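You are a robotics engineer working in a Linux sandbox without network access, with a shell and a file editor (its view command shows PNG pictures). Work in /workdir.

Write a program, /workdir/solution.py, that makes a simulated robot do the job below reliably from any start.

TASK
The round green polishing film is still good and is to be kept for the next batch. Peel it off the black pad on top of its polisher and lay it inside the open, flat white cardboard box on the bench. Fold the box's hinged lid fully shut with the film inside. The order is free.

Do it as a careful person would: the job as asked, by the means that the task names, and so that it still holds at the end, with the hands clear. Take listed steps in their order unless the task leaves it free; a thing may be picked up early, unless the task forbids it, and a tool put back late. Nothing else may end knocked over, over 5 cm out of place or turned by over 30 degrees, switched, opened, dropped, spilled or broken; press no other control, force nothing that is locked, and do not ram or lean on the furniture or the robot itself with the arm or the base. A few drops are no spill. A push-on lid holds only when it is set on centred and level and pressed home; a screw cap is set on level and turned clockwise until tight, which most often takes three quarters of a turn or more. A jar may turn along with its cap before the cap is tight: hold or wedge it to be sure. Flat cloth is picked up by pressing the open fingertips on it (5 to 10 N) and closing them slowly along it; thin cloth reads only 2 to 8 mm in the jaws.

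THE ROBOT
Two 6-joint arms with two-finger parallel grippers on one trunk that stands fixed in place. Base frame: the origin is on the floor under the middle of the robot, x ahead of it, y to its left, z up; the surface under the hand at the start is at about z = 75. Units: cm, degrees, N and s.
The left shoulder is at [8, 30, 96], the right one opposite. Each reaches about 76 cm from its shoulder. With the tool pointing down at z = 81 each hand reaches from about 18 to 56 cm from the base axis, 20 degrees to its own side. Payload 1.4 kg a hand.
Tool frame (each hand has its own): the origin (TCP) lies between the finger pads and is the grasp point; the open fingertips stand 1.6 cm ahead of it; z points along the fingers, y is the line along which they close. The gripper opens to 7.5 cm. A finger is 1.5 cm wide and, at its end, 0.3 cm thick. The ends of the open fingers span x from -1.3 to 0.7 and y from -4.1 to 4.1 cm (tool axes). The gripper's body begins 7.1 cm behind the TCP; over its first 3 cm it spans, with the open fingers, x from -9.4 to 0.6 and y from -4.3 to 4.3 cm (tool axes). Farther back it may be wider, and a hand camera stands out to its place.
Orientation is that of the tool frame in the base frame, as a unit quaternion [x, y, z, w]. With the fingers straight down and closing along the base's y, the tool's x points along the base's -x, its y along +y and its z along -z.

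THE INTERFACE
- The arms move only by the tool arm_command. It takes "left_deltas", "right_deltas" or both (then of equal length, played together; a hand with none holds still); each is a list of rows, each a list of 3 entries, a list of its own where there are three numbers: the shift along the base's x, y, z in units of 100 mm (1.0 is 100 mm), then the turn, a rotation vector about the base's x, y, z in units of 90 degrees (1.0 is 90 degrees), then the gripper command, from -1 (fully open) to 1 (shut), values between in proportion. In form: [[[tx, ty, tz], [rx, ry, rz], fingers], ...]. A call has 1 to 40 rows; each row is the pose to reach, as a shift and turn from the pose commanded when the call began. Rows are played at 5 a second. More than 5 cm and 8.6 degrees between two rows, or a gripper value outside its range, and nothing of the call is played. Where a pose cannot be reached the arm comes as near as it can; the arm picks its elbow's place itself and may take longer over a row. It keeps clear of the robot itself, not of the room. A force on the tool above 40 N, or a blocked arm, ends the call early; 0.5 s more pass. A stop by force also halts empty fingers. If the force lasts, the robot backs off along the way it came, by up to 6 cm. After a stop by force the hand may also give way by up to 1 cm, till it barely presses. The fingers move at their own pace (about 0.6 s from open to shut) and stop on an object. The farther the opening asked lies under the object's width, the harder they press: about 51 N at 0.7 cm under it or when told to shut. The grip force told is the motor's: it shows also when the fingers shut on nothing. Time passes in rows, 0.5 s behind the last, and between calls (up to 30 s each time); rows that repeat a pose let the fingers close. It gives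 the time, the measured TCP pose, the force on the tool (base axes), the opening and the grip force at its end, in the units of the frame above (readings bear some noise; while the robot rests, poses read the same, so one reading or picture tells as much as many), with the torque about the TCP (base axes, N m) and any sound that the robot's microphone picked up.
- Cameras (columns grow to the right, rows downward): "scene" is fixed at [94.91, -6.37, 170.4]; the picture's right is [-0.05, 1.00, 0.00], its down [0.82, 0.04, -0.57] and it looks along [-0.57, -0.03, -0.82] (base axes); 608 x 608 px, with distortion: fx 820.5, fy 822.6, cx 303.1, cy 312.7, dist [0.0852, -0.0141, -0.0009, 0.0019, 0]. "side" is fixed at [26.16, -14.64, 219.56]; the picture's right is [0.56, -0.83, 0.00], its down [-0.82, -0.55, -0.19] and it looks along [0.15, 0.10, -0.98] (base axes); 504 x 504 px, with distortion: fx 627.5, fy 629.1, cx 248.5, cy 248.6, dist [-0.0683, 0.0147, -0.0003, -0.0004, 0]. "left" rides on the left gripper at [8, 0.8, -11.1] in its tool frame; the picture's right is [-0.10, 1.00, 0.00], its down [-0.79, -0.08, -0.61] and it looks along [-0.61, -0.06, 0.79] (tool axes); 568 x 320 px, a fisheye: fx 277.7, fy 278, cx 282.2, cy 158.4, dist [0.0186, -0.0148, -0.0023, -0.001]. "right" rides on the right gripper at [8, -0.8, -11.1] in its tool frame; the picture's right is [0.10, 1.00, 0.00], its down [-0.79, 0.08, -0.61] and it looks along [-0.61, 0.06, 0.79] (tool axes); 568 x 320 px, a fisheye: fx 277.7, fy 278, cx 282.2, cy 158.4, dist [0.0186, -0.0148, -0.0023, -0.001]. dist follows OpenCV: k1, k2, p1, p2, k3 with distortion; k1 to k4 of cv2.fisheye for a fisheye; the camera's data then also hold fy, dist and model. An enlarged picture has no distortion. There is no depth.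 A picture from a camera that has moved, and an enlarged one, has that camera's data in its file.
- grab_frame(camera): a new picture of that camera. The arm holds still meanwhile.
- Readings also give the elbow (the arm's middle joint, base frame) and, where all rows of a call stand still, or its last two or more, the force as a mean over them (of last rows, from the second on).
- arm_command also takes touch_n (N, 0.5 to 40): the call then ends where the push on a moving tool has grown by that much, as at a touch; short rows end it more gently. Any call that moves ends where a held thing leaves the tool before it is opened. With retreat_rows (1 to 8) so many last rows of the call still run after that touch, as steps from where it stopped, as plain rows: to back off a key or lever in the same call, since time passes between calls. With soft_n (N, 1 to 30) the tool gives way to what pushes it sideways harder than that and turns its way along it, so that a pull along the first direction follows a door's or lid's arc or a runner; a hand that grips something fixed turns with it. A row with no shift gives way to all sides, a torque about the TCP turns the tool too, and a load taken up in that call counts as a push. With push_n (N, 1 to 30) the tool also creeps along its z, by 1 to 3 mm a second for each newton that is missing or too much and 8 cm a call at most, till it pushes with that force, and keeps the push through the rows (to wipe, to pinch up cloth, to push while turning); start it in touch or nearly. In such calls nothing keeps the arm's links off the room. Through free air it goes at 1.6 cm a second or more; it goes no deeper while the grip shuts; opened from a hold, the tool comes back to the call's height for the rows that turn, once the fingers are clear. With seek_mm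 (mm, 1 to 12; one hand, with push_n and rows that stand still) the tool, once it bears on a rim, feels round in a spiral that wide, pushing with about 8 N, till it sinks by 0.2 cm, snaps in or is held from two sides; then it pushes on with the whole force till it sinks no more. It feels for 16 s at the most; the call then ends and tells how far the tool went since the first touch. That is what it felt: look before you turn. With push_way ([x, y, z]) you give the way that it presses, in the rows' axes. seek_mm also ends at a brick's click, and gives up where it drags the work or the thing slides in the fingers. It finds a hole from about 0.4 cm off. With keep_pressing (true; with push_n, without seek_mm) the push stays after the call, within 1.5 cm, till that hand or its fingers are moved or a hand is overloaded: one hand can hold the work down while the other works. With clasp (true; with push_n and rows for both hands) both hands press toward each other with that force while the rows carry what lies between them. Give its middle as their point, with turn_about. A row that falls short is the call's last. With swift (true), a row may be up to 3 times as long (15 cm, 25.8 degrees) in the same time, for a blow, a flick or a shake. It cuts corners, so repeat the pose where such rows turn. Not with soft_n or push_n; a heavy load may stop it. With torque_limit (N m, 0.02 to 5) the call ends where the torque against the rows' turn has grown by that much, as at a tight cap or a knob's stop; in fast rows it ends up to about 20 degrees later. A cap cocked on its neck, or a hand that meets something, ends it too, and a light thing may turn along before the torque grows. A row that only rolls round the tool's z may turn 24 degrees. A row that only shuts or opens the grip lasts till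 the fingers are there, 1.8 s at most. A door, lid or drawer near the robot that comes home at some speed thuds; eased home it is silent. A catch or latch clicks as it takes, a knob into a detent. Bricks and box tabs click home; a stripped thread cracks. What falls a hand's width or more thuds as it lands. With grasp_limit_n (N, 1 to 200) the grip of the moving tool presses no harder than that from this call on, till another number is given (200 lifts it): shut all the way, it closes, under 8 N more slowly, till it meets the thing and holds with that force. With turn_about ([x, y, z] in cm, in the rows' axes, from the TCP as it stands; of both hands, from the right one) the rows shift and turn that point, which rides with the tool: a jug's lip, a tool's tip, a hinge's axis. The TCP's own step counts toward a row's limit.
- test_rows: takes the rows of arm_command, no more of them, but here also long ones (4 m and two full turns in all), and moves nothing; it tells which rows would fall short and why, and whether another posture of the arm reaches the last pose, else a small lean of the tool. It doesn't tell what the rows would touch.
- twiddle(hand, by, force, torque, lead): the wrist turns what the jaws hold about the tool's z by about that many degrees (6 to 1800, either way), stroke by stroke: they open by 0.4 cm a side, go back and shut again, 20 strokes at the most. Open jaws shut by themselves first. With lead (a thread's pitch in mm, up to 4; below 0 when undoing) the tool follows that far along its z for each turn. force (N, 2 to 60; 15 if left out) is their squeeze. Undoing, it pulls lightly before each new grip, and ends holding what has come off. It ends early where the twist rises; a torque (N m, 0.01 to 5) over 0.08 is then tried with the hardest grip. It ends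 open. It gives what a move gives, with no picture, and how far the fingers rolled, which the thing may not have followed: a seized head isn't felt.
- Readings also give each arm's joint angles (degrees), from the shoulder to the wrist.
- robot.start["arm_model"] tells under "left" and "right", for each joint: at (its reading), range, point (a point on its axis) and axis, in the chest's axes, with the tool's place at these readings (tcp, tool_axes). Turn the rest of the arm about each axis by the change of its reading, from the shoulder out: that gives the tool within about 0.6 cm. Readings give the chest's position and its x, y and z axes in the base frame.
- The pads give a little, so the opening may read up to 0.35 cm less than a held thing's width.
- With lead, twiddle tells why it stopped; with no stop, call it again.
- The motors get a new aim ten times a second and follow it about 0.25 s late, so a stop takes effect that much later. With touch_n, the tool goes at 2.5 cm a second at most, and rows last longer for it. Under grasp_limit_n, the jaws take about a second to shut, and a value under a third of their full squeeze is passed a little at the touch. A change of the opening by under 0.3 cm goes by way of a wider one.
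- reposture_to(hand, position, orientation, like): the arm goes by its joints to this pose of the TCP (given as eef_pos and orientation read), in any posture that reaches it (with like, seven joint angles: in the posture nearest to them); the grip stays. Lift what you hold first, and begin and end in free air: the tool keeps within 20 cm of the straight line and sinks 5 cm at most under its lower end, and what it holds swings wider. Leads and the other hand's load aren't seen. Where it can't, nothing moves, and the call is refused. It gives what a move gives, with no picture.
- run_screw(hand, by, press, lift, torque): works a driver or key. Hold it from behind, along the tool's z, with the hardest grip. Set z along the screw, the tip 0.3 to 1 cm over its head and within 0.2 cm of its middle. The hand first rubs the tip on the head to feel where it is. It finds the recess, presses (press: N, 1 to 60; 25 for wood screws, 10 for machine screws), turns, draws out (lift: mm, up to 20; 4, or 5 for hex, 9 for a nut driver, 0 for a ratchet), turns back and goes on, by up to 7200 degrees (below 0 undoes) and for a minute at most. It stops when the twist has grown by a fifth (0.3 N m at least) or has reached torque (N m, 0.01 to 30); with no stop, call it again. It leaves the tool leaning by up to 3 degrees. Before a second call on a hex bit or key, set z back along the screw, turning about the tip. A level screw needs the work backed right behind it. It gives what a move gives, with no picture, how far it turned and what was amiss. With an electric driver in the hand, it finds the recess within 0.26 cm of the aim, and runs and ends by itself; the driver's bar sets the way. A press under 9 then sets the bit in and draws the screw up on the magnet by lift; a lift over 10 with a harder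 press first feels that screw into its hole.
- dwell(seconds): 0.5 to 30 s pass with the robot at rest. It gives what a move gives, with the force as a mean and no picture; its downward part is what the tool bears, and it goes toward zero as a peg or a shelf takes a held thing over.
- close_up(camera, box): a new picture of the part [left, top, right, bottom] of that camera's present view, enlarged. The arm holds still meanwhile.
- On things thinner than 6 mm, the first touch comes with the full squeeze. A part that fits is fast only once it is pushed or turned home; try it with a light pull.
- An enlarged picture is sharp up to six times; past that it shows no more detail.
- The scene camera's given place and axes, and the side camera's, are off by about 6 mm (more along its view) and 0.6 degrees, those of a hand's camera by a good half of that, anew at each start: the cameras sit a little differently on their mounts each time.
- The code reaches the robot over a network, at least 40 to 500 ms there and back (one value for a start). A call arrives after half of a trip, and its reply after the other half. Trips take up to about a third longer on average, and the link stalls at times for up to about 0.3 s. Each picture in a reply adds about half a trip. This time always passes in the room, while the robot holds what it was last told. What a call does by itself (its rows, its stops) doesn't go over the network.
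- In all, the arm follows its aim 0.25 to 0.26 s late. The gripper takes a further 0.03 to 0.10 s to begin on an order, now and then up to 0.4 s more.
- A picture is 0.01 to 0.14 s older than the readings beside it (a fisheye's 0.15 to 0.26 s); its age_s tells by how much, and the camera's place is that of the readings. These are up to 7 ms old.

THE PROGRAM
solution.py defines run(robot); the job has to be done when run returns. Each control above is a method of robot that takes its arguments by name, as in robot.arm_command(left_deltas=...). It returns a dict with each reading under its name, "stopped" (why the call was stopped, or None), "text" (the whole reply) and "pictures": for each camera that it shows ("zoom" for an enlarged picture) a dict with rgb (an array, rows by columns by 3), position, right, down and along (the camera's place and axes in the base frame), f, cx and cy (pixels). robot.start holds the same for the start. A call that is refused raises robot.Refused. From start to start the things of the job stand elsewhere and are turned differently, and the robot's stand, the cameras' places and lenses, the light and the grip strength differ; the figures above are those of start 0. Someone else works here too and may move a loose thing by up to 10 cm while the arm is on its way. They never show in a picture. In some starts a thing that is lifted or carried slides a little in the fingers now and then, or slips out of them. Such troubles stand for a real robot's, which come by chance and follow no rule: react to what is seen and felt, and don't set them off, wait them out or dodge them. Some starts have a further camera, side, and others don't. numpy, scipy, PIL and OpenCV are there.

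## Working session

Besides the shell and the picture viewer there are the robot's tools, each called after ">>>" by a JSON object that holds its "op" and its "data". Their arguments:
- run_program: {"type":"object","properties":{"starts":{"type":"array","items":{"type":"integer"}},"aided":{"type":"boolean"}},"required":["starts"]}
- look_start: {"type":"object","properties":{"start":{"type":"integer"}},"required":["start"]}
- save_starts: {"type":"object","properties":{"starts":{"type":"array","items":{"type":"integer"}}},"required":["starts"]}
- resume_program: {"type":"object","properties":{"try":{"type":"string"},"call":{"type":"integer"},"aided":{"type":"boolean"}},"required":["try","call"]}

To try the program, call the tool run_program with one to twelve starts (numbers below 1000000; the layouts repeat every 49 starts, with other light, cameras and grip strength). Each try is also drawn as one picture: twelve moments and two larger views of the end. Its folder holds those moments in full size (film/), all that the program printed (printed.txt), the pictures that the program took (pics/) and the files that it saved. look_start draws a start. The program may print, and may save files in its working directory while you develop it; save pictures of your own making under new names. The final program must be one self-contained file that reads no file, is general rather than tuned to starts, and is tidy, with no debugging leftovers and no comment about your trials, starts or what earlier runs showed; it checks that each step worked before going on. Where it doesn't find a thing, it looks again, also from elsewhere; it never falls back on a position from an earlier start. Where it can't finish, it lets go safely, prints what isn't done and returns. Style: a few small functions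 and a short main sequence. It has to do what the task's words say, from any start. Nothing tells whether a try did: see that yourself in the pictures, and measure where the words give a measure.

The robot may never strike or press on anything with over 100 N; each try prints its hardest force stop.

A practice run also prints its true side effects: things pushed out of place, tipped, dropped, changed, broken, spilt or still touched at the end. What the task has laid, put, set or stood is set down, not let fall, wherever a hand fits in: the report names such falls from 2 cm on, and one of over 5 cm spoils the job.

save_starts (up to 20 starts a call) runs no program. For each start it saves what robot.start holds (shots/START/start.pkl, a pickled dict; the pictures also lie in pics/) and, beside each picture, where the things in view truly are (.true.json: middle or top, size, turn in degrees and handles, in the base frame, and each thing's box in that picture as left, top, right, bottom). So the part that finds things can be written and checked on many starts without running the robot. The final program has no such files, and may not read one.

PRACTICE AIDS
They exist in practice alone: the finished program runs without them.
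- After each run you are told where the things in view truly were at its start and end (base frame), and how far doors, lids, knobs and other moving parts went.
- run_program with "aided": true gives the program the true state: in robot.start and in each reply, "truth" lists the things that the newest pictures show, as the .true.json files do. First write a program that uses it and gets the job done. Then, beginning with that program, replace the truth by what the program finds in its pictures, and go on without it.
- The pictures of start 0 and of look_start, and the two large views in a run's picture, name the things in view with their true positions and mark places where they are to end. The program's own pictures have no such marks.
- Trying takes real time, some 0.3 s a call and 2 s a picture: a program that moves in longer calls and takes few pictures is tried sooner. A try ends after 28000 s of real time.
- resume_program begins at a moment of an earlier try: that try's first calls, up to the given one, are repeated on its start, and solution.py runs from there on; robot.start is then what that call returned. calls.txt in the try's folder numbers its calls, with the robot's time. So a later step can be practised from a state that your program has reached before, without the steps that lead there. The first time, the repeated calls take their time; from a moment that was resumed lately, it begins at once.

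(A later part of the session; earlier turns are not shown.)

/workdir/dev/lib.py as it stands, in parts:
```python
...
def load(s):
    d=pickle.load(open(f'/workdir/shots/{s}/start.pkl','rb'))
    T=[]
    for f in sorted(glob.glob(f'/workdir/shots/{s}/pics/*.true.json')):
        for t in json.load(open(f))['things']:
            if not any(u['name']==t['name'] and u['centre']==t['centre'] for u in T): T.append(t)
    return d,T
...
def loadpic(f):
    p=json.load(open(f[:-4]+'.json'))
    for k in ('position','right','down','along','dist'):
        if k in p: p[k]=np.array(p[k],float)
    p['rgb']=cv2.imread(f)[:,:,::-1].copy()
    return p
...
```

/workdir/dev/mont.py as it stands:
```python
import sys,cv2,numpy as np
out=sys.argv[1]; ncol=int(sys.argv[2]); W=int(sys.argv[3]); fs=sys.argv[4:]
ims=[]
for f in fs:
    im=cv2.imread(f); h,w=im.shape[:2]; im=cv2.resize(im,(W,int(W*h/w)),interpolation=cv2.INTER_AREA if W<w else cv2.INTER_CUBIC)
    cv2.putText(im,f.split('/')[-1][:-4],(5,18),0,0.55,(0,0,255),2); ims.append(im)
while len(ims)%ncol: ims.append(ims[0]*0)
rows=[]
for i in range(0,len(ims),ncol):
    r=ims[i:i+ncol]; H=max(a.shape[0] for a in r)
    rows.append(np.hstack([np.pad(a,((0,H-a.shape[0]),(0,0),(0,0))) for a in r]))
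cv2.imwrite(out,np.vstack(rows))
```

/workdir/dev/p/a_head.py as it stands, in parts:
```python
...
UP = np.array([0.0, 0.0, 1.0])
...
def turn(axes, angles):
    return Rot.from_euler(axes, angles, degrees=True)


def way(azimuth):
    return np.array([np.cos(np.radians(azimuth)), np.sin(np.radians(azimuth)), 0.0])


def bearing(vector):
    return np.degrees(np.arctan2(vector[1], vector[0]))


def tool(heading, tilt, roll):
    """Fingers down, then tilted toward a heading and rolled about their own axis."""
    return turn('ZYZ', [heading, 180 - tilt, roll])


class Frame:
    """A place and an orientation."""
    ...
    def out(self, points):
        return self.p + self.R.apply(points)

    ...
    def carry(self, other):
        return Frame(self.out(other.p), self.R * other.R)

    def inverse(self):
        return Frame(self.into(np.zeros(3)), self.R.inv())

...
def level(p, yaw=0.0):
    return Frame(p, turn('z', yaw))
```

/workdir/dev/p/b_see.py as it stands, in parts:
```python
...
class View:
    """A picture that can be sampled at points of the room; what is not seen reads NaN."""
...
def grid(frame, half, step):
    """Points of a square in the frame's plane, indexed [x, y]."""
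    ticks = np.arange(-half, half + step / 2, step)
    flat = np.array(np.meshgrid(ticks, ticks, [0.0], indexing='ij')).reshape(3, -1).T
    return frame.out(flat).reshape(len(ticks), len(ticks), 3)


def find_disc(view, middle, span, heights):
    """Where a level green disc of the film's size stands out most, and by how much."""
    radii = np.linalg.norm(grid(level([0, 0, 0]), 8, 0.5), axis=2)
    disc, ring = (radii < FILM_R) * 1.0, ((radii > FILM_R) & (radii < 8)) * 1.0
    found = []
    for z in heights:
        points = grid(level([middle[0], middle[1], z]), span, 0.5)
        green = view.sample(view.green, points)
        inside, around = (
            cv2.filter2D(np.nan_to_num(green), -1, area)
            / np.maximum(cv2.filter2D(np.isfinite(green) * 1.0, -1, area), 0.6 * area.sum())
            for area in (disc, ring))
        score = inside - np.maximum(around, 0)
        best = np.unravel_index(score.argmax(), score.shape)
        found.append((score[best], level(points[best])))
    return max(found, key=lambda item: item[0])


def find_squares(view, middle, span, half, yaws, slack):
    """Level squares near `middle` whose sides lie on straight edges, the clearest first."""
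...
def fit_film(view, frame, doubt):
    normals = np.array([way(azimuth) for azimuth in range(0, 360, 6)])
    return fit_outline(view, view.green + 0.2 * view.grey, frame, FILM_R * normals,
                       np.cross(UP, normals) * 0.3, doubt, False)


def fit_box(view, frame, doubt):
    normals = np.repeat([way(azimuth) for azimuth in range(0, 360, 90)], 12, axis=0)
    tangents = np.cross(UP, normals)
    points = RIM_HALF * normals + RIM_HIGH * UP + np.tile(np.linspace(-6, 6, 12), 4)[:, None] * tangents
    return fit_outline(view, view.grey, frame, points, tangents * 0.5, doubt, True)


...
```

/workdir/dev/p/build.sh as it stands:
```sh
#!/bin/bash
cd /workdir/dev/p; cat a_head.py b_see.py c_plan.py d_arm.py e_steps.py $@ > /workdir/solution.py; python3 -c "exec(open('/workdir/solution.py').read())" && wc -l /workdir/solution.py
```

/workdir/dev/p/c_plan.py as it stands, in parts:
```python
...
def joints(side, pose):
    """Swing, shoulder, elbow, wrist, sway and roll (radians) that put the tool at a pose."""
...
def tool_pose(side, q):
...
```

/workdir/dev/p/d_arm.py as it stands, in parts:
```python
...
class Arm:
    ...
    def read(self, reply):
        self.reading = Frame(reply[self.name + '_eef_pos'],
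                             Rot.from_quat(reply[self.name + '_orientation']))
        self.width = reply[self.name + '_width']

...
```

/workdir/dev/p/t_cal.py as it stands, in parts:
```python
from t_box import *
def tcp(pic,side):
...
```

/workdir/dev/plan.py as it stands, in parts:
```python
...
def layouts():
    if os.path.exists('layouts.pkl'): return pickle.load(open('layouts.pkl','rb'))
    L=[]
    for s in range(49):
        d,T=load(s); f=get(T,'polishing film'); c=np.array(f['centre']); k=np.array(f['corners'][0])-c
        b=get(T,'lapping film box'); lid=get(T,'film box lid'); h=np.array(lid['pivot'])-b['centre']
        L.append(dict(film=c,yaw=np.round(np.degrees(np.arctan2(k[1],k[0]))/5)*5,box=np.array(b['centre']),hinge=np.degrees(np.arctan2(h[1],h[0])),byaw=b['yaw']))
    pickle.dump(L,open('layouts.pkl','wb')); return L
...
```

```bash
cd /workdir; cut -c1-230 runs/014_start7/log.txt; head -90 runs/014_start0/log.txt | cut -c1-230; ls runs/014_start7/pics runs/014_start0/pics | grep png | tr '\n' ' '
```

```text
TRUE film [61.8, 3.1, 101.9] top 101.9 box [31.4, 4.7, 75.7] yaw -179.0 tilt 0 hinge -88 lid 125.0
#1 rest:426 l t 4.4 cmd [ 31.  30. 101.] lag [0.29 0.05 0.12] dR [ 0.2 -0.3 -0.2] w 0.02 F [ 2.3 -0.8  2.2]
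#2 rest:426 r t 8.9 cmd [ 31. -30. 101.] lag [ 0.2  -0.06 -0.06] dR [-0.1 -0.   0.1] w 0.0 F [ 3.6 -1.   3.5]
   #3 find_disc -> 42.54 <[ 60.    1.5 104. ] yaw 0.0 tilt [0. 0.]> 
   #3 fit_film -> <[ 60.17   2.66 102.68] yaw 0.4 tilt [0.8 2. ]> clear 0.72 [0.69 0.74 0.73 0.7 ] 
   #3 find_pad -> <[ 60.17   2.66 102.68] yaw -0.5 tilt [0. 0.]> TRUE film [61.8, 3.1, 101.9] top 101.9 box [31.4, 4.7, 75.7] yaw -179.0 tilt 0 hinge -88 lid 125.0
#4 rest:426 r t 15.1 cmd [ 26.48 -44.34 101.  ] lag [0.12 0.07 0.1 ] dR [-0.1 -0.1  0.4] w 0.0 F [1.2 0.3 0.5]
#5 look_down:480 l t 20.7 cmd [ 38.37   8.26 104.  ] lag [-0.16  0.32 -0.26] dR [0.  0.7 0.3] w 0.02 F [-2.8  3.6 -1.8]
   #8 fit_box -> <[30.78  3.93 75.74] yaw -0.7 tilt [1.  1.8]> clear 0.76 [0.81 0.84 0.84 0.57] 
   #8 lid_vote -> -0.69 
   #8 lid_vote -> -0.72 
   #8 lid_vote -> -0.93 
   #8 lid_vote -> 0.72 
   offsets [-0.  -0.5  0.7 -0.8 -1.5  1. ]
   #8 on_bench -> <[31.52  5.06 75.04] yaw -90.5 tilt [0. 0.]> TRUE film [61.8, 3.1, 101.9] top 101.9 box [31.4, 4.7, 75.7] yaw -179.0 tilt 0 hinge -88 lid 125.0
   #8 find_box -> <[31.52  5.06 75.04] yaw -90.5 tilt [0. 0.]> TRUE film [61.8, 3.1, 101.9] top 101.9 box [31.4, 4.7, 75.7] yaw -179.0 tilt 0 hinge -88 lid 125.0
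#9 run:645 l t 25.2 cmd [ 38.14  13.78 113.  ] lag [ 0.05 -0.24 -0.18] dR [ 0.1  0.4 -0.4] w 0.02 F [ 3.2 -3.9  3.6]
#10 look_at_pad:500 l t 27.8 cmd [ 44.99  10.32 114.68] lag [-0.28  0.14 -0.39] dR [0.2 0.5 0.2] w 0.02 F [-2.6  1.1 -2.4]
   #12 find_disc -> 50.96 <[ 61.67   4.16 102.68] yaw 0.0 tilt [0. 0.]> 
   #12 fit_film -> <[ 62.03   3.7  102.31] yaw -0.7 tilt [-0.5  0.2]> clear 0.59 [0.16 0.65 0.79 0.79] 
   #12 look_at_pad -> <[ 62.03   3.7  102.31] yaw -0.7 tilt [-0.5  0.2]> TRUE film [61.8, 3.1, 101.9] top 101.9 box [31.4, 4.7, 75.7] yaw -179.0 tilt 0 hinge -88 lid 125.0
   offsets [-1.5  0.5  1.4 -0.2 -1.4  1. ]
   choose pen 0.00 reach 7.7 clear 3.4 heading -0 tilt 66 q [-36.  60.  62. 116. -32. -16.]
#13 look_at_pad:500 l t 29.3 cmd [ 45.64  10.17 114.19] lag [-0.27  0.16 -0.41] dR [0.3 0.7 0. ] w 0.02 F [-3.6  1.4 -2.3]
   #15 find_disc -> 55.19 <[ 60.84   2.57 102.19] yaw 0.0 tilt [0. 0.]> 
   #15 fit_film -> <[ 60.86   2.59 102.17] yaw 0.2 tilt [-0.4  0.2]> clear 0.77 [0.79 0.74 0.78 0.79] 
   #15 look_at_pad -> <[ 60.86   2.59 102.17] yaw 0.2 tilt [-0.4  0.2]> TRUE film [61.8, 3.1, 101.9] top 101.9 box [31.4, 4.7, 75.7] yaw -179.0 tilt 0 hinge -88 lid 125.0
#16 slide_film:540 l t 35.9 cmd [ 51.58   2.64 112.34] lag [-0.    0.25  0.2 ] dR [ 0.2 -0.2 -0.4] w 0.02 F [-6.3  6.8 -5.2]
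#17 slide_film:541 l t 38.9 cmd [ 57.58   2.59 104.34] lag [-0.03 -0.07  0.27] dR [-0.  -0.1  0.1] w 0.02 F [ 2.3 -1.9  1.6]
#18 slide_film:542 l t 44.9 cmd [ 52.46   2.63 101.84] lag [ 0.94 -0.09  1.16] dR [-1.2 -2.4  0.3] w 0.02 F [ 5.4 -3.   2. ]
#19 slide_film:543 l t 47.5 cmd [ 53.26   2.63 106.34] lag [-0.07  0.12 -0.21] dR [ 0.1 -0.2  0. ] w 0.02 F [-2.8  1.5 -3.2]
#20 slide_film:544 l t 49.5 cmd [ 51.58   2.64 112.34] lag [ 0.23 -0.13 -0.99] dR [ 0.6  0.6 -0.4] w 0.02 F [-1.1  2.2 -4.1]
#21 look_at_pad:500 l t 55.5 cmd [ 45.64  10.17 114.19] lag [ 0.16 -0.13 -0.19] dR [0.4 0.5 0.2] w 0.02 F [ 3.6 -1.9  2.9]
   #23 find_disc -> 40.87 <[ 52.84  10.57 107.19] yaw 0.0 tilt [0. 0.]> 
   #23 fit_film -> <[ 53.72   9.85 106.42] yaw -0.4 tilt [8.2 4.9]> clear 0.25 [0.   0.04 0.53 0.44] 
Traceback (most recent call last):
  File "solution.py", line 728, in run
    try: _run(robot)
         ~~~~^^^^^^^
  File "solution.py", line 647, in run
    while not peel_film(arm, pad, slide_film(arm, pad)):
                                  ~~~~~~~~~~^^^^^^^^^^
  File "solution.py", line 710, in f
    r=fn(*a,**k); log('   #%d %s ->'%(NCALL[0],name),show(r),tru() if truth else ''); return r
  File "solution.py", line 533, in slide_film
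    film = look_at_pad(arm, pad)
  File "solution.py", line 710, in f
    r=fn(*a,**k); log('   #%d %s ->'%(NCALL[0],name),show(r),tru() if truth else ''); return r
  File "solution.py", line 503, in look_at_pad
    raise GiveUp('the film is not on its pad')
<run_path>.GiveUp: the film is not on its pad

END TRUE film [58.1, 3.3, 101.9] top 101.9 box [31.4, 4.7, 75.7] yaw -179.0 tilt 0 hinge -88 lid 125.0
TRUE film [71.8, -6.9, 101.9] top 101.9 box [44.7, -15.1, 75.7] yaw -11.0 tilt 0 hinge 79 lid 125.0
#1 rest:426 l t 4.6 cmd [ 31.  30. 101.] lag [ 0.12  0.02 -0.02] dR [-0.1 -0.1  0.1] w 0.0 F [3.8 0.  3. ]
#2 rest:426 r t 9.4 cmd [ 31. -30. 101.] lag [ 0.36 -0.11  0.  ] dR [ 0.  -0.6 -0.1] w 0.0 F [ 2.  -0.3  2. ]
   #3 find_disc -> 53.99 <[ 72.   -6.5 102. ] yaw 0.0 tilt [0. 0.]> 
   #3 fit_film -> <[ 71.85  -6.45 101.9 ] yaw -0.2 tilt [ 0.1 -0.4]> clear 0.57 [0.31 0.79 0.78 0.42] 
   #3 find_pad -> <[ 71.85  -6.45 101.9 ] yaw -0.6 tilt [0. 0.]> TRUE film [71.8, -6.9, 101.9] top 101.9 box [44.7, -15.1, 75.7] yaw -11.0 tilt 0 hinge 79 lid 125.0
#4 rest:426 l t 16.4 cmd [ 26.48  44.34 101.  ] lag [-0.09 -0.12  0.02] dR [ 0.   0.2 -0.1] w 0.0 F [ 0.5 -1.  -1.2]
#5 look_down:480 r t 22.0 cmd [ 47.88 -13.52 104.  ] lag [-0.56 -0.37 -0.37] dR [-0.   1.  -0.2] w 0.0 F [-3.  -2.5 -1.6]
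   #8 fit_box -> <[ 42.37 -17.03  73.2 ] yaw 78.9 tilt [0.1 2.7]> clear 0.56 [0.   0.69 0.82 0.74] 
   #8 lid_vote -> 0.99 
   #8 lid_vote -> -0.82 
   #8 lid_vote -> -0.57 
   #8 lid_vote -> -0.95 
   offsets [ 0.   1.9 -1.6  1.9 -1.7  1.2]
   #8 on_bench -> <[ 42.08 -15.38  74.9 ] yaw 79.0 tilt [0. 0.]> TRUE film [71.8, -6.9, 101.9] top 101.9 box [44.7, -15.1, 75.7] yaw -11.0 tilt 0 hinge 79 lid 125.0
   #8 find_box -> <[ 42.08 -15.38  74.9 ] yaw 79.0 tilt [0. 0.]> TRUE film [71.8, -6.9, 101.9] top 101.9 box [44.7, -15.1, 75.7] yaw -11.0 tilt 0 hinge 79 lid 125.0
#9 run:645 r t 30.0 cmd [ 39.9  -17.88 113.  ] lag [ 0.22 -0.02  0.21] dR [ 0.2  0.2 -0.2] w 0.0 F [3.3 0.  2.2]
#10 look_at_pad:500 r t 35.1 cmd [ 55.84 -12.17 113.9 ] lag [-0.46  0.04 -0.17] dR [-0.3  0.8 -0.4] w 0.0 F [-7.5 -3.1 -4.5]
   #12 find_disc -> 44.09 <[71.85 -6.45 98.9 ] yaw 0.0 tilt [0. 0.]> 
   #12 fit_film -> <[71.54 -6.68 99.37] yaw 0.5 tilt [5.1 0.2]> clear 0.74 [0.74 0.73 0.74 0.75] 
   #12 look_at_pad -> <[71.54 -6.68 99.37] yaw 0.5 tilt [5.1 0.2]> TRUE film [71.8, -6.9, 101.9] top 101.9 box [44.7, -15.1, 75.7] yaw -11.0 tilt 0 hinge 79 lid 125.0
   offsets [ 0.2  2.4 -0.5 -1.1 -1.5  0.1]
   choose pen 0.60 reach 3.8 clear 3.3 heading -1 tilt 72 q [ 27.  44.  46. 108.  26.   9.]
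#13 look_at_pad:500 r t 38.1 cmd [ 56.32 -12.03 112.74] lag [-0.23  0.05  0.77] dR [ 0.  -0.6  0. ] w 0.0 F [-4.  -1.4 -0.7]
   #15 find_disc -> 48.08 <[ 72.33  -6.31 100.74] yaw 0.0 tilt [0. 0.]> 
   #15 fit_film -> <[ 72.36  -6.3  100.74] yaw -0.1 tilt [2.6 0.1]> clear 0.75 [0.75 0.74 0.75 0.76] 
   #15 look_at_pad -> <[ 72.36  -6.3  100.74] yaw -0.1 tilt [2.6 0.1]> TRUE film [71.8, -6.9, 101.9] top 101.9 box [44.7, -15.1, 75.7] yaw -11.0 tilt 0 hinge 79 lid 125.0
#16 slide_film:540 r t 45.1 cmd [ 61.81  -6.2  110.74] lag [-0.15 -0.26  0.2 ] dR [-0.1  0.1  0.2] w 0.0 F [-6.4 -4.7 -2.3]
#17 slide_film:541 r t 48.5 cmd [ 67.81  -6.26 102.74] lag [-0.15  0.05  1.25] dR [ 0.6 -1.1 -0.3] w 0.0 F [-2.4 -0.2  1.7]
#18 slide_film:542 r t 54.2 cmd [ 63.81  -6.22 100.24] lag [0.47 0.03 1.44] dR [ 1.3 -2.3 -0.3] w 0.0 F [2.7 0.1 2.3]
#19 slide_film:543 r t 57.3 cmd [ 64.61  -6.23 104.74] lag [-0.06 -0.01  0.05] dR [ 0.1 -0.3 -0.4] w 0.0 F [-5. -2. -2.]
#20 slide_film:544 r t 59.7 cmd [ 61.81  -6.2  110.74] lag [ 0.22  0.05 -1.41] dR [-0.3  0.8  0. ] w 0.0 F [ 3.1  1.4 -0.1]
#21 look_at_pad:500 r t 65.1 cmd [ 56.32 -12.03 112.74] lag [ 0.36  0.18 -0.08] dR [ 0.4 -0.3 -0.1] w 0.0 F [4.3 2.9 1.6]
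   #23 find_disc -> 45.36 <[ 71.33  -6.31 100.74] yaw 0.0 tilt [0. 0.]> 
   #23 fit_film -> <[ 71.18  -6.34 100.89] yaw -0.4 tilt [2.5 0.2]> clear 0.71 [0.75 0.73 0.6  0.75] 
   #23 look_at_pad -> <[ 71.18  -6.34 100.89] yaw -0.4 tilt [2.5 0.2]> TRUE film [70.6, -6.9, 101.9] top 101.9 box [44.7, -15.1, 75.7] yaw -11.0 tilt 0 hinge 79 lid 125.0
#24 slide_film:540 r t 72.2 cmd [ 61.81  -6.2  110.74] lag [-0.25 -0.27  0.29] dR [0.  0.  0.3] w 0.0 F [ 1.2 -0.8  0.9]
#25 slide_film:541 r t 75.5 cmd [ 67.81  -6.26 102.74] lag [-0.17  0.07  1.28] dR [ 0.5 -1.2 -0.3] w 0.0 F [3.  2.3 1.9]
#26 slide_film:542 r t 81.1 cmd [ 63.85  -6.22 100.24] lag [1.17 0.19 2.98] dR [ 2.6 -5.3 -0.4] w 0.0 F [5.4 2.3 3. ]
#27 slide_film:543 r t 84.1 cmd [ 64.65  -6.23 104.74] lag [ 0.01 -0.04 -0.07] dR [-0.1 -0.3 -0.4] w 0.0 F [-6.5 -2.9 -3.1]
#28 slide_film:544 r t 86.4 cmd [ 61.81  -6.2  110.74] lag [ 0.38 -0.09 -1.2 ] dR [-0.5  0.9  0.2] w 0.0 F [-1.  -0.7 -2.8]
#29 look_at_pad:500 r t 91.8 cmd [ 56.32 -12.03 112.74] lag [ 0.39  0.26 -0.09] dR [ 0.2 -0.2 -0.1] w 0.0 F [4.3 2.6 1.6]
   #31 find_disc -> 37.74 <[70.83 -5.81 99.74] yaw 0.0 tilt [0. 0.]> 
   #31 fit_film -> <[ 69.58  -7.37 100.99] yaw 0.4 tilt [2.4 0.1]> clear 0.69 [0.75 0.75 0.53 0.74] 
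   #31 look_at_pad -> <[ 69.58  -7.37 100.99] yaw 0.4 tilt [2.4 0.1]> TRUE film [69.0, -8.0, 101.9] top 101.9 box [44.7, -15.1, 75.7] yaw -11.0 tilt 0 hinge 79 lid 125.0
#32 slide_film:540 r t 98.9 cmd [ 61.81  -6.2  110.74] lag [-0.25 -0.32  0.05] dR [-0.4  0.5  0.3] w 0.0 F [-5.6 -4.7 -2.6]
#33 slide_film:541 r t 102.3 cmd [ 67.81  -6.26 102.74] lag [-0.02  0.18  1.25] dR [ 0.8 -1.2 -0.1] w 0.0 F [2.  1.8 2.8]
#34 slide_film:542 r t 106.6 cmd [ 65.45  -6.24 100.24] lag [1.3  0.17 3.41] dR [ 3.3 -6.   0.1] w 0.0 F [9.9 3.7 4.1]
#35 slide_film:543 r t 109.7 cmd [ 66.25  -6.25 104.74] lag [ 0.01 -0.19  0.37] dR [ 0.5 -0.7 -0.3] w 0.0 F [-5.9 -4.  -1.6]
#36 slide_film:544 r t 112.3 cmd [ 61.81  -6.2  110.74] lag [ 0.34 -0.03 -1.15] dR [-0.2  0.7  0.3] w 0.0 F [ 5.4  1.4 -1.6]
#37 look_at_pad:500 r t 117.8 cmd [ 56.32 -12.03 112.74] lag [ 0.18  0.1  -0.22] dR [-0.   0.1 -0.2] w 0.0 F [5.8 2.3 2. ]
   #39 find_disc -> 30.95 <[70.33 -6.31 99.74] yaw 0.0 tilt [0. 0.]> 
   #39 fit_film -> <[ 68.68  -7.74 101.02] yaw 1.1 tilt [ 2.1 -0.2]> clear 0.65 [0.74 0.72 0.49 0.66] 
   #39 look_at_pad -> <[ 68.68  -7.74 101.02] yaw 1.1 tilt [ 2.1 -0.2]> TRUE film [68.1, -8.3, 101.9] top 101.9 box [44.7, -15.1, 75.7] yaw -11.0 tilt 0 hinge 79 lid 125.0
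   #39 slide_film -> <[ 68.68  -7.74 101.02] yaw 1.1 tilt [ 2.1 -0.2]> TRUE film [68.1, -8.3, 101.9] top 101.9 box [44.7, -15.1, 75.7] yaw -11.0 tilt 0 hinge 79 lid 125.0
   choose pen 0.50 reach 9.0 clear 2.2 heading 6 tilt 72 q [ 31.  57.  78.  89.  23. -82.]
#40 peel_film:559 r t 122.6 cmd [ 54.37  -9.34 111.72] lag [-0.02 -0.25  0.53] dR [ 0.2 -0.2  0.1] w 2.59 F [-1.8 -1.2  1. ]
#41 peel_film:560 r t 125.8 cmd [ 58.84  -8.84 102.32] lag [-0.15  0.02  0.93] dR [ 0.3 -0.4 -0.3] w 2.59 F [-0.8 -0.4  2.5]
#42 peel_film:561+ r t 128.4 cmd [ 62.46  -8.47 100.78] lag [-0.28  0.05  0.31] dR [ 0.  -0.3 -0.1] w 2.59 F [-8.4 -3.5  0.1]
#43 peel_film:561+ r t 129.8 cmd [ 62.59  -8.5  101.4 ] lag [-0.17  0.08  0.16] dR [ 0.1 -0.4  0. ] w 2.59 F [-4.7 -3.  -1.3]
#44 peel_film:561+ r t 131.0 cmd [ 62.49  -8.53 101.56] lag [-0.11  0.01 -0.1 ] dR [-0.  -0.2  0.2] w 2.59 F [ 0.9  0.9 -1.1]
#45 peel_film:561+ r t 132.3 cmd [ 62.43  -8.46 101.82] lag [-0.08 -0.07 -0.49] dR [-0.4  0.5  0.3] w 2.59 F [-1.9 -1.1 -1.3]
#46 peel_film:562 r t 134.4 cmd [ 62.43  -8.46 101.82] lag [-0.09 -0.06 -0.48] dR [-0.3  0.4  0.2] w 0.0 F [-0.3  0.1 -0.6]
#47 peel_film:563 r t 137.1 cmd [ 62.32  -8.45 105.72] lag [ 0.11  0.16 -1.17] dR [-0.6  0.8  0.1] w 0.0 F [ 0.2  0.2 -4.2]
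#48 peel_film:564 r t 140.2 cmd [ 54.37  -9.34 111.72] lag [0.39 0.01 0.07] dR [ 0.3 -0.1  0.3] w 0.0 F [4.8 2.  0.4]
   #48 peel_film -> False TRUE film [68.5, -8.2, 101.9] top 101.9 box [44.7, -15.1, 75.7] yaw -11.0 tilt 0 hinge 79 lid 125.0
   choose pen 0.60 reach 3.8 clear 3.3 heading -1 tilt 72 q [ 27.  44.  46. 108.  26.   9.]
#49 look_at_pad:500 r t 143.3 cmd [ 56.32 -12.03 112.74] lag [ 0.07  0.12 -0.63] dR [-0.   0.5 -0.1] w 0.0 F [-1.   0.6 -2.5]
   #51 find_disc -> 37.78 <[70.83 -6.31 99.74] yaw 0.0 tilt [0. 0.]> 
   #51 fit_film -> <[ 69.17  -7.65 101.  ] yaw -0.4 tilt [ 2.3 -0. ]> clear 0.69 [0.77 0.76 0.52 0.72] 
   #51 look_at_pad -> <[ 69.17  -7.65 101.  ] yaw -0.4 tilt [ 2.3 -0. ]> TRUE film [68.5, -8.2, 101.9] top 101.9 box [44.7, -15.1, 75.7] yaw -11.0 tilt 0 hinge 79 lid 125.0
#52 slide_film:540 r t 150.3 cmd [ 61.81  -6.2  110.74] lag [-0.13 -0.21  0.24] dR [-0.2  0.   0.3] w 0.0 F [2.7 2.1 2.8]
#53 slide_film:541 r t 153.9 cmd [ 67.81  -6.26 102.74] lag [-0.03  0.22  1.28] dR [ 0.8 -1.4 -0.1] w 0.0 F [6.6 2.8 3.3]
#54 slide_film:542 r t 158.0 cmd [ 65.85  -6.24 100.24] lag [1.2  0.27 3.42] dR [ 3.1 -5.8 -0.1] w 0.0 F [8.  2.4 3.5]
#55 slide_film:543 r t 161.0 cmd [ 66.65  -6.25 104.74] lag [-0.06 -0.05  0.53] dR [ 0.4 -0.7 -0.2] w 0.0 F [-6.4 -3.6 -1.8]
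#56 slide_film:544 r t 163.5 cmd [ 61.81  -6.2  110.74] lag [ 0.41  0.01 -0.5 ] dR [0.1 0.1 0.2] w 0.0 F [5.1 2.4 0.7]
#57 look_at_pad:500 r t 168.9 cmd [ 56.32 -12.03 112.74] lag [ 0.29  0.22 -0.2 ] dR [ 0.2  0.1 -0.3] w 0.0 F [7.6 3.3 3.2]
   #59 find_disc -> 31.36 <[69.83 -6.31 99.74] yaw 0.0 tilt [0. 0.]> 
   #59 fit_film -> <[ 68.31  -7.92 100.98] yaw 0.5 tilt [ 1.8 -0.2]> clear 0.66 [0.75 0.72 0.52 0.66] 
   #59 look_at_pad -> <[ 68.31  -7.92 100.98] yaw 0.5 tilt [ 1.8 -0.2]> TRUE film [67.7, -8.5, 101.9] top 101.9 box [44.7, -15.1, 75.7] yaw -11.0 tilt 0 hinge 79 lid 125.0
   #59 slide_film -> <[ 68.31  -7.92 100.98] yaw 0.5 tilt [ 1.8 -0.2]> TRUE film [67.7, -8.5, 101.9] top 101.9 box [44.7, -15.1, 75.7] yaw -11.0 tilt 0 hinge 79 lid 125.0
   choose pen 0.50 reach 9.0 clear 2.2 heading 7 tilt 72 q [ 31.  58.  80.  88.  23. -82.]
#60 peel_film:559 r t 173.7 cmd [ 54.01  -9.62 111.68] lag [ 0.24 -0.04 -0.01] dR [-0.3  0.5  0.2] w 2.6 F [3.9 2.6 1.3]
#61 peel_film:560 r t 177.0 cmd [ 58.48  -9.09 102.28] lag [-0.03  0.02  0.69] dR [ 0.2 -0.4 -0.1] w 2.6 F [2.3 2.9 2.7]
#62 peel_film:561+ r t 179.6 cmd [ 61.98  -8.7  101.  ] lag [-0.28  0.01  0.18] dR [ 0.3 -0.1 -0.5] w 2.6 F [-4.2 -2.4 -0.3]
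#63 peel_film:561+ r t 181.0 cmd [ 62.24  -8.69 101.51] lag [-0.15  0.15  0.32] dR [ 0.3 -0.5 -0.3] w 2.6 F [-4.  -1.4 -1.1]
#64 peel_film:561+ r t 182.2 cmd [ 62.1   -8.83 101.37] lag [-0.02  0.17  0.27] dR [ 0.4 -0.4 -0.3] w 2.6 F [-1.5  0.2  0.1]
#65 peel_film:562 r t 184.4 cmd [ 62.1   -8.83 101.37] lag [0.01 0.13 0.26] dR [ 0.4 -0.4 -0.3] w 0.01 F [-1.8  0.3  0.3]
#66 peel_film:563 r t 187.1 cmd [ 61.96  -8.68 105.68] lag [ 0.04  0.03 -1.26] dR [-0.5  1.2  0.1] w 0.01 F [-0.8 -0.9 -2.4]
#67 peel_film:564 r t 190.1 cmd [ 54.01  -9.62 111.68] lag [0.47 0.21 0.02] dR [ 0.2 -0.3  0.1] w 0.01 F [3.9 1.3 0.7]
000_left.png 000_right.png 000_scene.png 000_side.png 004_scene.png 009_right.png 010_right.png 011_zoom.png 015_right.png 017_zoom.png 019_right.png 020_zoom.png 031_right.png 032_zoom.png 043_right.png 044_zoom.png 054_right.png 055_zoom.png 069_right.png 070_zoom.png 079_right.png 080_zoom.png 092_right.png 093_zoom.png 104_right.png 105_zoom.png 118_right.png 119_zoom.png 128_right.png 129_zoom.png 141_right.png 142_zoom.png 155_right.png 156_zoom.png 168_right.png 169_zoom.png 000_left.png 000_right.png 000_scene.png 000_side.png 004_scene.png 009_left.png 010_left.png 011_zoom.png 015_left.png 016_zoom.png 018_left.png 019_zoom.png 029_left.png 030_zoom.png 
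```

```bash
cd /workdir; python3 dev/mont.py dev/m.png 4 480 runs/014_start7/pics/{016,019,030}_zoom.png runs/014_start7/pics/029_left.png runs/014_start0/pics/{011,020,032,055}_zoom.png; ls runs/014_start0/film; cd dev/p; sed -i 's/from t_box import \*/raise SystemExit/' t_cal.py
```

```text
00_0s.png
01_17s.png
02_36s.png
03_65s.png
04_87s.png
05_107s.png
06_135s.png
07_164s.png
08_195s.png
09_249s.png
10_298s.png
11_345s.png
```

View /workdir/dev/m.png

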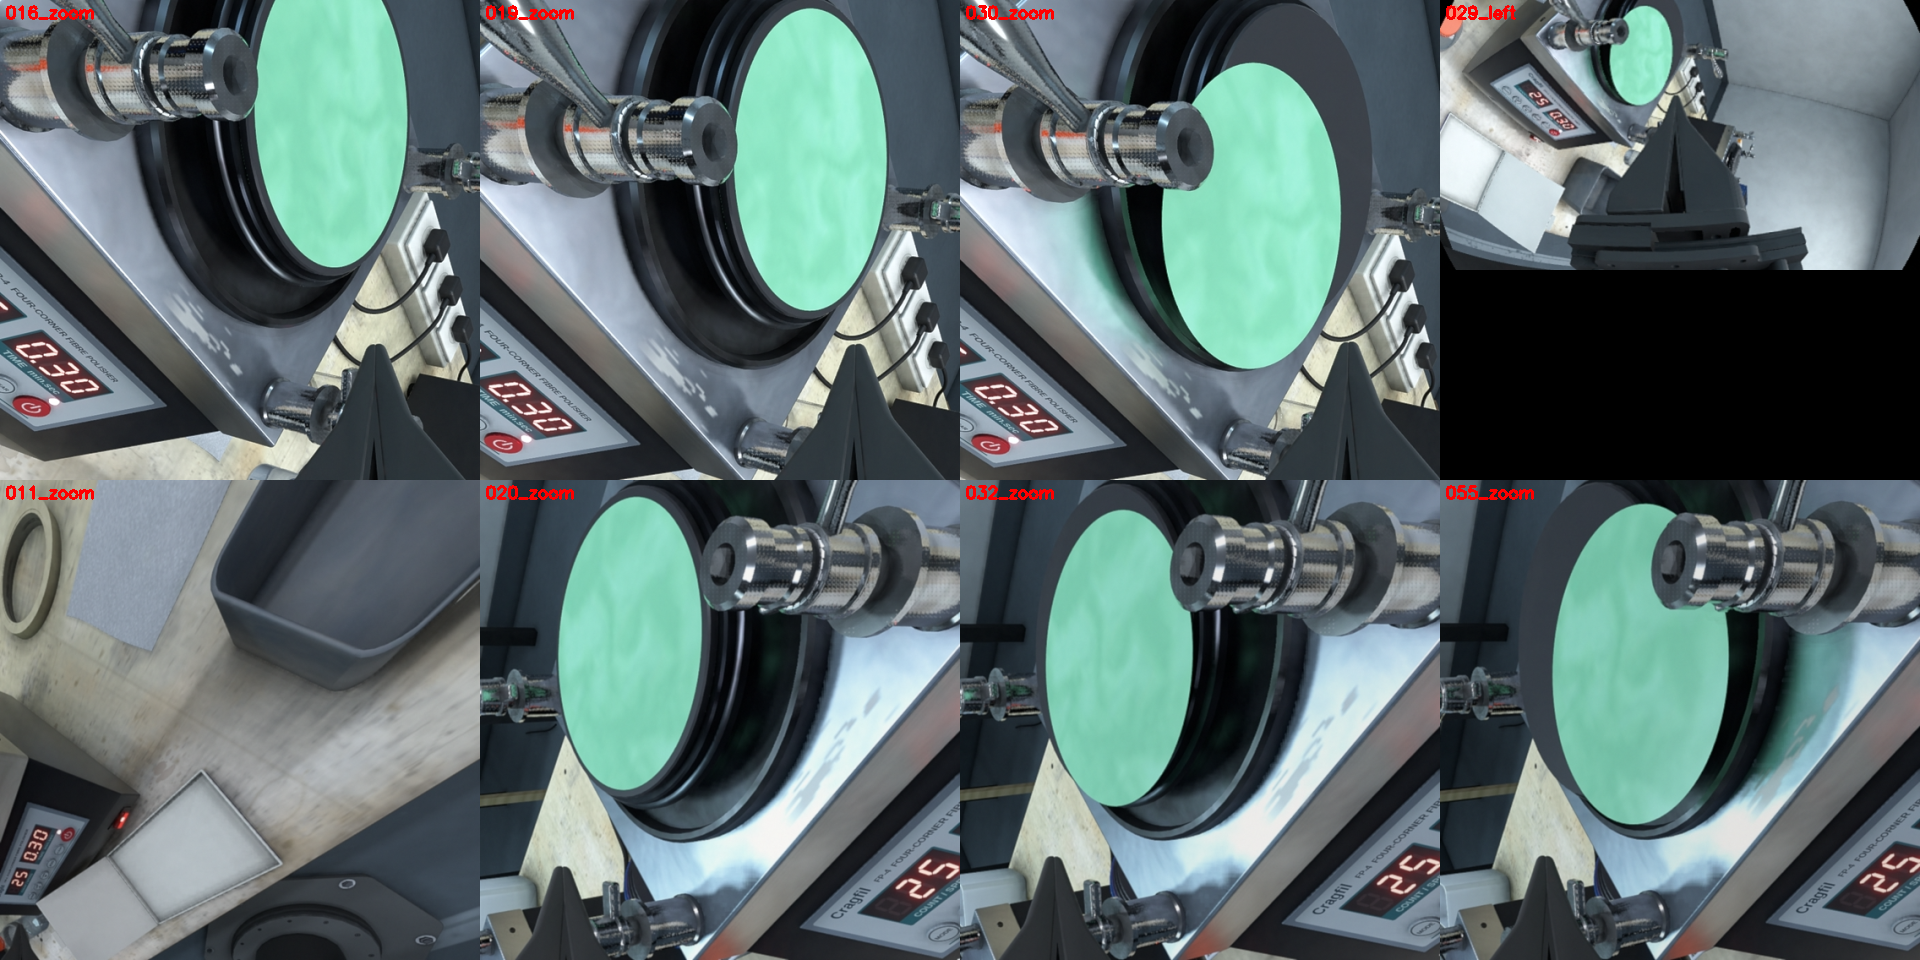

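```bash
cd /workdir; python3 dev/mont.py dev/m.png 3 640 runs/014_start0/film/{05_107s,06_135s,04_87s}.png;  grep -n "arm_command" runs/014_start0/calls.txt | sed -n 8,20p
```

```text
16:16 45.1 s arm_command
17:17 48.5 s arm_command
18:18 54.2 s arm_command
19:19 57.3 s arm_command
20:20 59.7 s arm_command
21:21 65.1 s arm_command
24:24 72.2 s arm_command
25:25 75.5 s arm_command
26:26 81.1 s arm_command
27:27 84.1 s arm_command
28:28 86.4 s arm_command
29:29 91.8 s arm_command
32:32 98.9 s arm_command
```

View /workdir/dev/m.png

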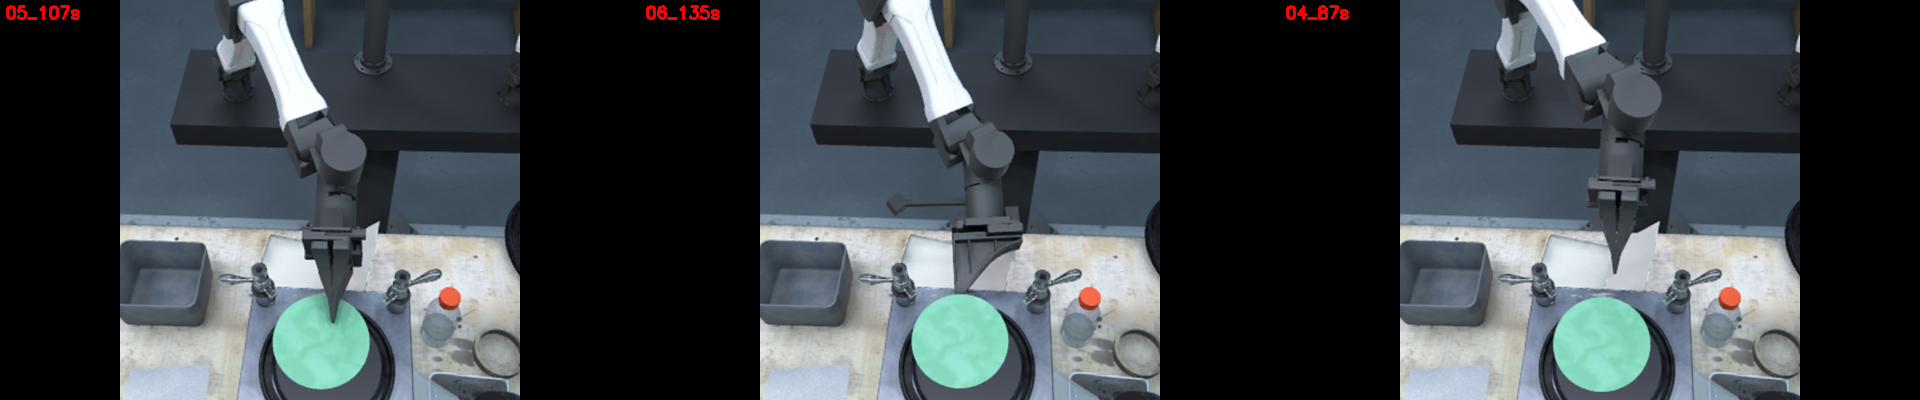

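```bash
cd /workdir/dev/p; python3 - <<'E'
s=open('b_see.py').read()
s=s.replace("points = grid(level([middle[0], middle[1], z]), span, 0.5)","points = grid(level([middle[0], middle[1], z]), span + 8, 0.5)")
s=s.replace("""        score = inside - np.maximum(around, 0)
""","""        score, points = (inside - np.maximum(around, 0))[16:-16, 16:-16], points[16:-16, 16:-16]
""")
open('b_see.py','w').write(s)
E
cat > t_cal.py <<'E'
import sys,time,glob,pickle; sys.path.insert(0,'..')
for f in ('a_head','b_see','c_plan'): exec(open(f+'.py').read())
from lib import loadpic
np.set_printoptions(precision=2,suppress=True,linewidth=200)
L=pickle.load(open('../layouts.pkl','rb')); I=level([0,0,0])
def tcp(pic,side):
    cam=np.array([[-0.10*side,1,0],[-.79,-.08*side,-.61],[-.61,-.06*side,.79]])
    R=Rot.align_vectors(np.array([pic['right'],pic['down'],pic['along']]),cam)[0]
    return Frame(pic['position']-R.apply([8,.8*side,-11.1]),R)
def sightings(s):
    l=L[s]; side=1 if l['film'][1]>0 else -1; box=level([*l['box'][:2],75],l['hinge'])
    f=sorted(x for x in glob.glob(f'/workdir/runs/013_start{s}/pics/*.png') if '000_' not in x)
    S=[]
    for k in (0,1,2):
        P=tcp(loadpic(f[2*k]),side); v=View(loadpic(f[2*k+1]),I)
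        if k==1:
            sc,f0=find_disc(v,l["film"],8,np.arange(95,109.)); g,sup=fit_film(v,f0,2); X=level(l['film'])
        else:
            sq=find_squares(v,box.p+1.4*UP,5,6.9,box.yaw+np.arange(-6,7,3),0.6)
            g,sup=fit_box(v,Frame(sq[0].p-1.4*UP,sq[0].R),2); X=box
        S.append((joints(side,P),P.inverse().carry(g),X,k,g))
    return side,S
if __name__=='__main__':
  for s in (0,13,16,19,23,29,34,7):
    side,S=sightings(s)
    def res(d,w=True):
        o=[]
        for q,loc,X,k,g in S:
            T=tool_pose(side,q+d).carry(loc); r=np.r_[T.p-X.p,np.degrees(T.R.apply(UP)[:2]),((T.yaw-X.yaw+180)%360-180)*(k!=1)]
            o.append(r*([[.5,.5,.5,.05,.05,.3],[1,1,1,.3,.3,0],[1,1,1,.3,.3,.3]][k] if w else 1))
        return np.concatenate(o+[np.degrees(d)*.05]) if w else o
    d=least_squares(res,np.zeros(6)).x
    print(s,np.degrees(d).round(1)); 
    for a,b in zip(res(np.zeros(6),False),res(d,False)): print('    raw',a.round(1),' fit',b.round(1))
E
python3 t_cal.py
```

```text
0 [ 0.7  6.2  5.  -5.3 -0.2  0.2]
    raw [-2.3 -1.8 -1.8  1.   2.4 -0.4]  fit [-0.2  0.   0.1 -4.6 -0.9  0.1]
    raw [ 0.2 -0.8 -5.2  5.9  2.5 -0. ]  fit [-0.1  0.1 -0.   0.2 -0.6  0. ]
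    raw [-0.3 -1.4 -2.4  5.2  4.4 -0.3]  fit [ 0.3 -0.2 -0.1  0.2  0.4  0.1]
13 [-0.8  4.1  4.4 -3.4  0.2  2.7]
    raw [-0.9  0.6 -0.5  1.  -3.2  3.5]  fit [-0.3  0.4  0.2 -2.4 -3.   0.4]
    raw [ 0.8  0.5 -2.7  3.7  1.2  0. ]  fit [ 0.1 -0.1 -0.2  0.2  0.5 -0. ]
    raw [-0.1  0.7 -0.9  2.1 -0.9  2.9]  fit [ 0.3 -0.   0.2 -0.1  0.5 -0.6]
16 [ 0.1 -0.6 -1.3  1.6  0.6  2.6]
    raw [ 0.6 -0.6  0.1 -1.7  1.2  2.3]  fit [-0.2 -0.2 -0.1 -1.1 -0.2  0. ]
    raw [-0.   0.5  0.1 -0.8  2.4  0. ]  fit [-0.1  0.3  0.  -0.1  0.3 -0. ]
    raw [-0.2 -0.3 -0.1 -0.5  1.3  2.1]  fit [-0.1 -0.4 -0.1 -0.5 -0.  -0.2]
19 [-0.7  0.6  0.3  1.3 -1.  -0.2]
    raw [ 0.9  0.8 -0.1 -1.5 -0.1 -0.1]  fit [-0.2  0.4 -0.3 -0.3 -0.4 -0.1]
    raw [ 0.6  0.1  0.5 -0.8  0.5 -0. ]  fit [ 0.  -0.3 -0.   0.3  0.4 -0. ]
    raw [ 0.4  0.8  0.1 -1.5 -0.3 -0.3]  fit [-0.   0.2  0.1 -0.4 -0.3 -0.2]
23 [ 1.4 -2.4 -0.5  1.8  2.2 -0.7]
    raw [ 1.8 -0.8  1.3 -3.7 -0.5 -0.9]  fit [ 0.  -0.3 -0.4  0.5 -0.8 -0.2]
    raw [ 0.1  0.3  3.4 -4.2  0.3 -0. ]  fit [ 0.1  0.6 -0.  -0.3 -0.1 -0. ]
    raw [ 0.4 -1.6  2.2 -4.4  1.2 -0.6]  fit [-0.4 -0.6 -0.  -0.2 -0.   0.1]
29 [ 1.   1.1  1.4 -1.6  1.3 -0.4]
    raw [-0.6  0.2  0.   1.8 -0.9  0.1]  fit [-0.   0.3  0.1 -0.  -0.7  0.7]
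    raw [ 0.4 -0.2 -1.1  1.8 -1.   0. ]  fit [ 0.3  0.  -0.1  0.2 -0.9  0. ]
    raw [-0.2 -0.7 -0.2  1.4  0.1 -0.7]  fit [-0.  -0.2  0.2 -0.2 -0.3  0.7]
34 [-0.7  1.8  1.8 -0.3 -2.8  0.1]
    raw [ 1.1 -0.8 -0.5 -0.3  3.9 -0.6]  fit [-0.2  0.1 -0.2  0.5  1.7  0.3]
    raw [ 0.9 -0.8 -0.  -0.3  1.1  0. ]  fit [ 0.1 -0.1 -0.   0.1 -0.3  0. ]
    raw [ 0.8  0.   0.2 -1.9  2.  -0.9]  fit [-0.1  0.1  0.  -0.4  0.2 -0.1]
7 [-2.  -2.5 -1.7  0.9 -4.3 -1.7]
    raw [-0.5 -0.7  0.7  1.3  2.4 -2.6]  fit [ 0.1 -0.  -0.   0.8 -0.4 -0.7]
    raw [-0.2 -0.2  1.1 -0.2  2.  -0. ]  fit [0.2 0.1 0.  0.5 0.6 0. ]
    raw [-0.6 -0.4  0.4  1.   2.1 -1.9]  fit [-0.2  0.   0.1 -0.3 -0.3  0.1]
```

```bash
cd /workdir/dev/p; cat > t_x.py <<'E'
from t_cal import *
dl=np.radians([0.2,2.4,-0.5,-1.1,-1.5,0.1]); dt=np.radians([0.7,6.2,5,-5.3,-0.2,0.2])
def tr(p,R,dR=(0,0,0)):
    P=Frame(p,Rot.from_rotvec(dR,degrees=True)*R); T=tool_pose(-1,joints(-1,P)-dl+dt); print(P.p,'true',T.p,'tip',T.out([0.7,0,1.6]),np.degrees(joints(-1,P)).round())
R=tool(-1,72,0)
tr([67.66,-6.2,104],R); tr([64.28,-6.2,101.68],R,[1.3,-2.3,0]); tr([65.02,-6,103.22],R,[2.6,-5.3,0]); tr([66.75,-6.1,103.65],R,[3.3,-6,0])
tr([62.34,-8.5,101.34],tool(6,72,-90)); tr([56.5,-12,112.6],tool(20,62,-90))
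E
python3 t_x.py
```

```text
[ 67.66  -6.2  104.  ] true [ 66.82  -6.37 105.38] tip [ 68.18  -6.39 104.28] [ 27.  44.  41. 113.  27.   9.]
[ 64.28  -6.2  101.68] true [ 63.12  -6.61 102.87] tip [ 64.51  -6.6  101.82] [29. 53. 64. 98. 28. 10.]
[ 65.02  -6.   103.22] true [ 63.82  -6.42 104.43] tip [ 65.27  -6.39 103.45] [29. 53. 63. 95. 28. 10.]
[ 66.75  -6.1  103.65] true [ 65.6   -6.45 104.94] tip [ 67.07  -6.41 103.98] [28. 50. 57. 97. 27. 10.]
[ 62.34  -8.5  101.34] true [ 60.86  -9.16 102.47] tip [ 62.46  -9.71 102.03] [ 31.  57.  78.  89.  24. -82.]
[ 56.5 -12.  112.6] true [ 55.31 -12.48 113.13] tip [ 56.91 -12.66 112.44] [ 26.  78.  73. 123.   5. -87.]
```

```bash
cd /workdir/dev/p; cat > t_x.py <<'E'
from t_cal import *
from lib import load
rng=np.random.default_rng(0)
E=[]
for i in range(49):
    d,T=load(i); v=View(d['pictures']['scene']); sc,disc=find_disc(v,L[i]['film'],4,range(96,109,2)); E.append(fit_film(v,disc,1)[0].p-L[i]['film'])
E=np.array(E); print('scene err mean',E.mean(0),'std',E.std(0),np.abs(E).max(0))
# synthetic: which sightings matter
def sim(l,use,dt):
    side=1 if l['film'][1]>0 else -1; base=np.array([6,30*side,0]); c=l['film']; hd=bearing(c-base); u=way(l['yaw'])
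    b=np.array([*l['box'][:2],75]); g=c-29*u; d=min(np.linalg.norm((g-base)[:2])+2,45); h=bearing(g-base)+side*np.degrees(9/d)
    poses={'far':Frame(base+d*way(h)+104*UP,tool(h,38,90*side)),'look':Frame(c-17*way(hd)+12*UP,tool(hd,62,90*side)),'out':Frame(base+36*way(hd)+113*UP,tool(hd,62,90*side)),'near':Frame(c-15*u+4*UP,tool(l['yaw'],72,90*side))}
    S={}
    for k,P in poses.items():
        q=joints(side,P); T=tool_pose(side,q+dt); X=b if k=='far' else c; sp,st={'far':(.4,2.5),'look':(.2,.4),'out':(.35,.6),'near':(.2,.4)}[k]
        S[k]=(q,T.inverse().carry(Frame(X+rng.normal(0,sp,3),Rot.from_rotvec(rng.normal(0,st,3),degrees=True))),sp,st)
    place=c+E[rng.integers(49)]
    def res(x):
        o=[x/.05]; ps=[]
        for k in use:
            if k=='tie': continue
            q,loc,sp,st=S[k]; T=tool_pose(side,q+x).carry(loc); o.append(T.R.apply(UP)[:2]/np.radians(st))
            if k=='far': o.append([(T.p[2]-75)/sp])
            else: ps.append(T.p)
        ps=np.array(ps)
        if 'tie' in use: o+=[(ps.mean(0)-place)/.9,(ps-ps.mean(0)).ravel()/.25]
        else: o.append((ps-place).ravel()/1.)
        return np.concatenate(o)
    x=least_squares(res,np.zeros(6)).x; k=[k for k in use if k!='tie'][-1]
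    f=tool_pose(side,S[k][0]+x).carry(S[k][1]).p; out=[]
    for P in (Frame(f-3.3*u+1.2*UP,tool(l['yaw'],66,0)),Frame(f-10*u+.7*UP,tool(l['yaw'],72,90*side))):
        e=(tool_pose(side,joints(side,P)-x+dt).p-c)-(P.p-f); out+=list(turn('z',-l['yaw']).apply(e))
    return out
for use in (['far','look'],['far','out','look'],['far','out','look','tie'],['far','look','near'],['far','look','near','tie']):
    R=np.array([sim(L[i%49],use,rng.normal(0,np.radians([1.2,3.5,3,3,2.3,1.6]))) for i in range(98)])
    print(use,'std',R.std(0),'max',np.abs(R).max(0))
E
python3 t_x.py
```

```text
scene err mean [ 0.01 -0.03  0.37] std [0.74 0.84 0.78] [2.34 2.53 2.54]
['far', 'look'] std [0.94 1.62 0.83 0.73 1.53 0.59] max [4.28 8.24 4.02 3.27 9.05 3.06]
['far', 'out', 'look'] std [0.86 1.72 0.91 0.58 1.61 0.65] max [4.16 9.04 4.48 2.8  9.93 3.66]
['far', 'out', 'look', 'tie'] std [0.85 1.66 0.88 0.57 1.53 0.63] max [3.71 8.63 4.47 2.3  9.09 3.49]
['far', 'look', 'near'] std [0.84 1.68 0.79 0.48 1.57 0.53] max [3.69 8.72 4.   2.36 9.27 2.99]
['far', 'look', 'near', 'tie'] std [0.82 1.65 0.84 0.47 1.53 0.56] max [3.5  8.74 4.   2.25 9.28 3.  ]
```

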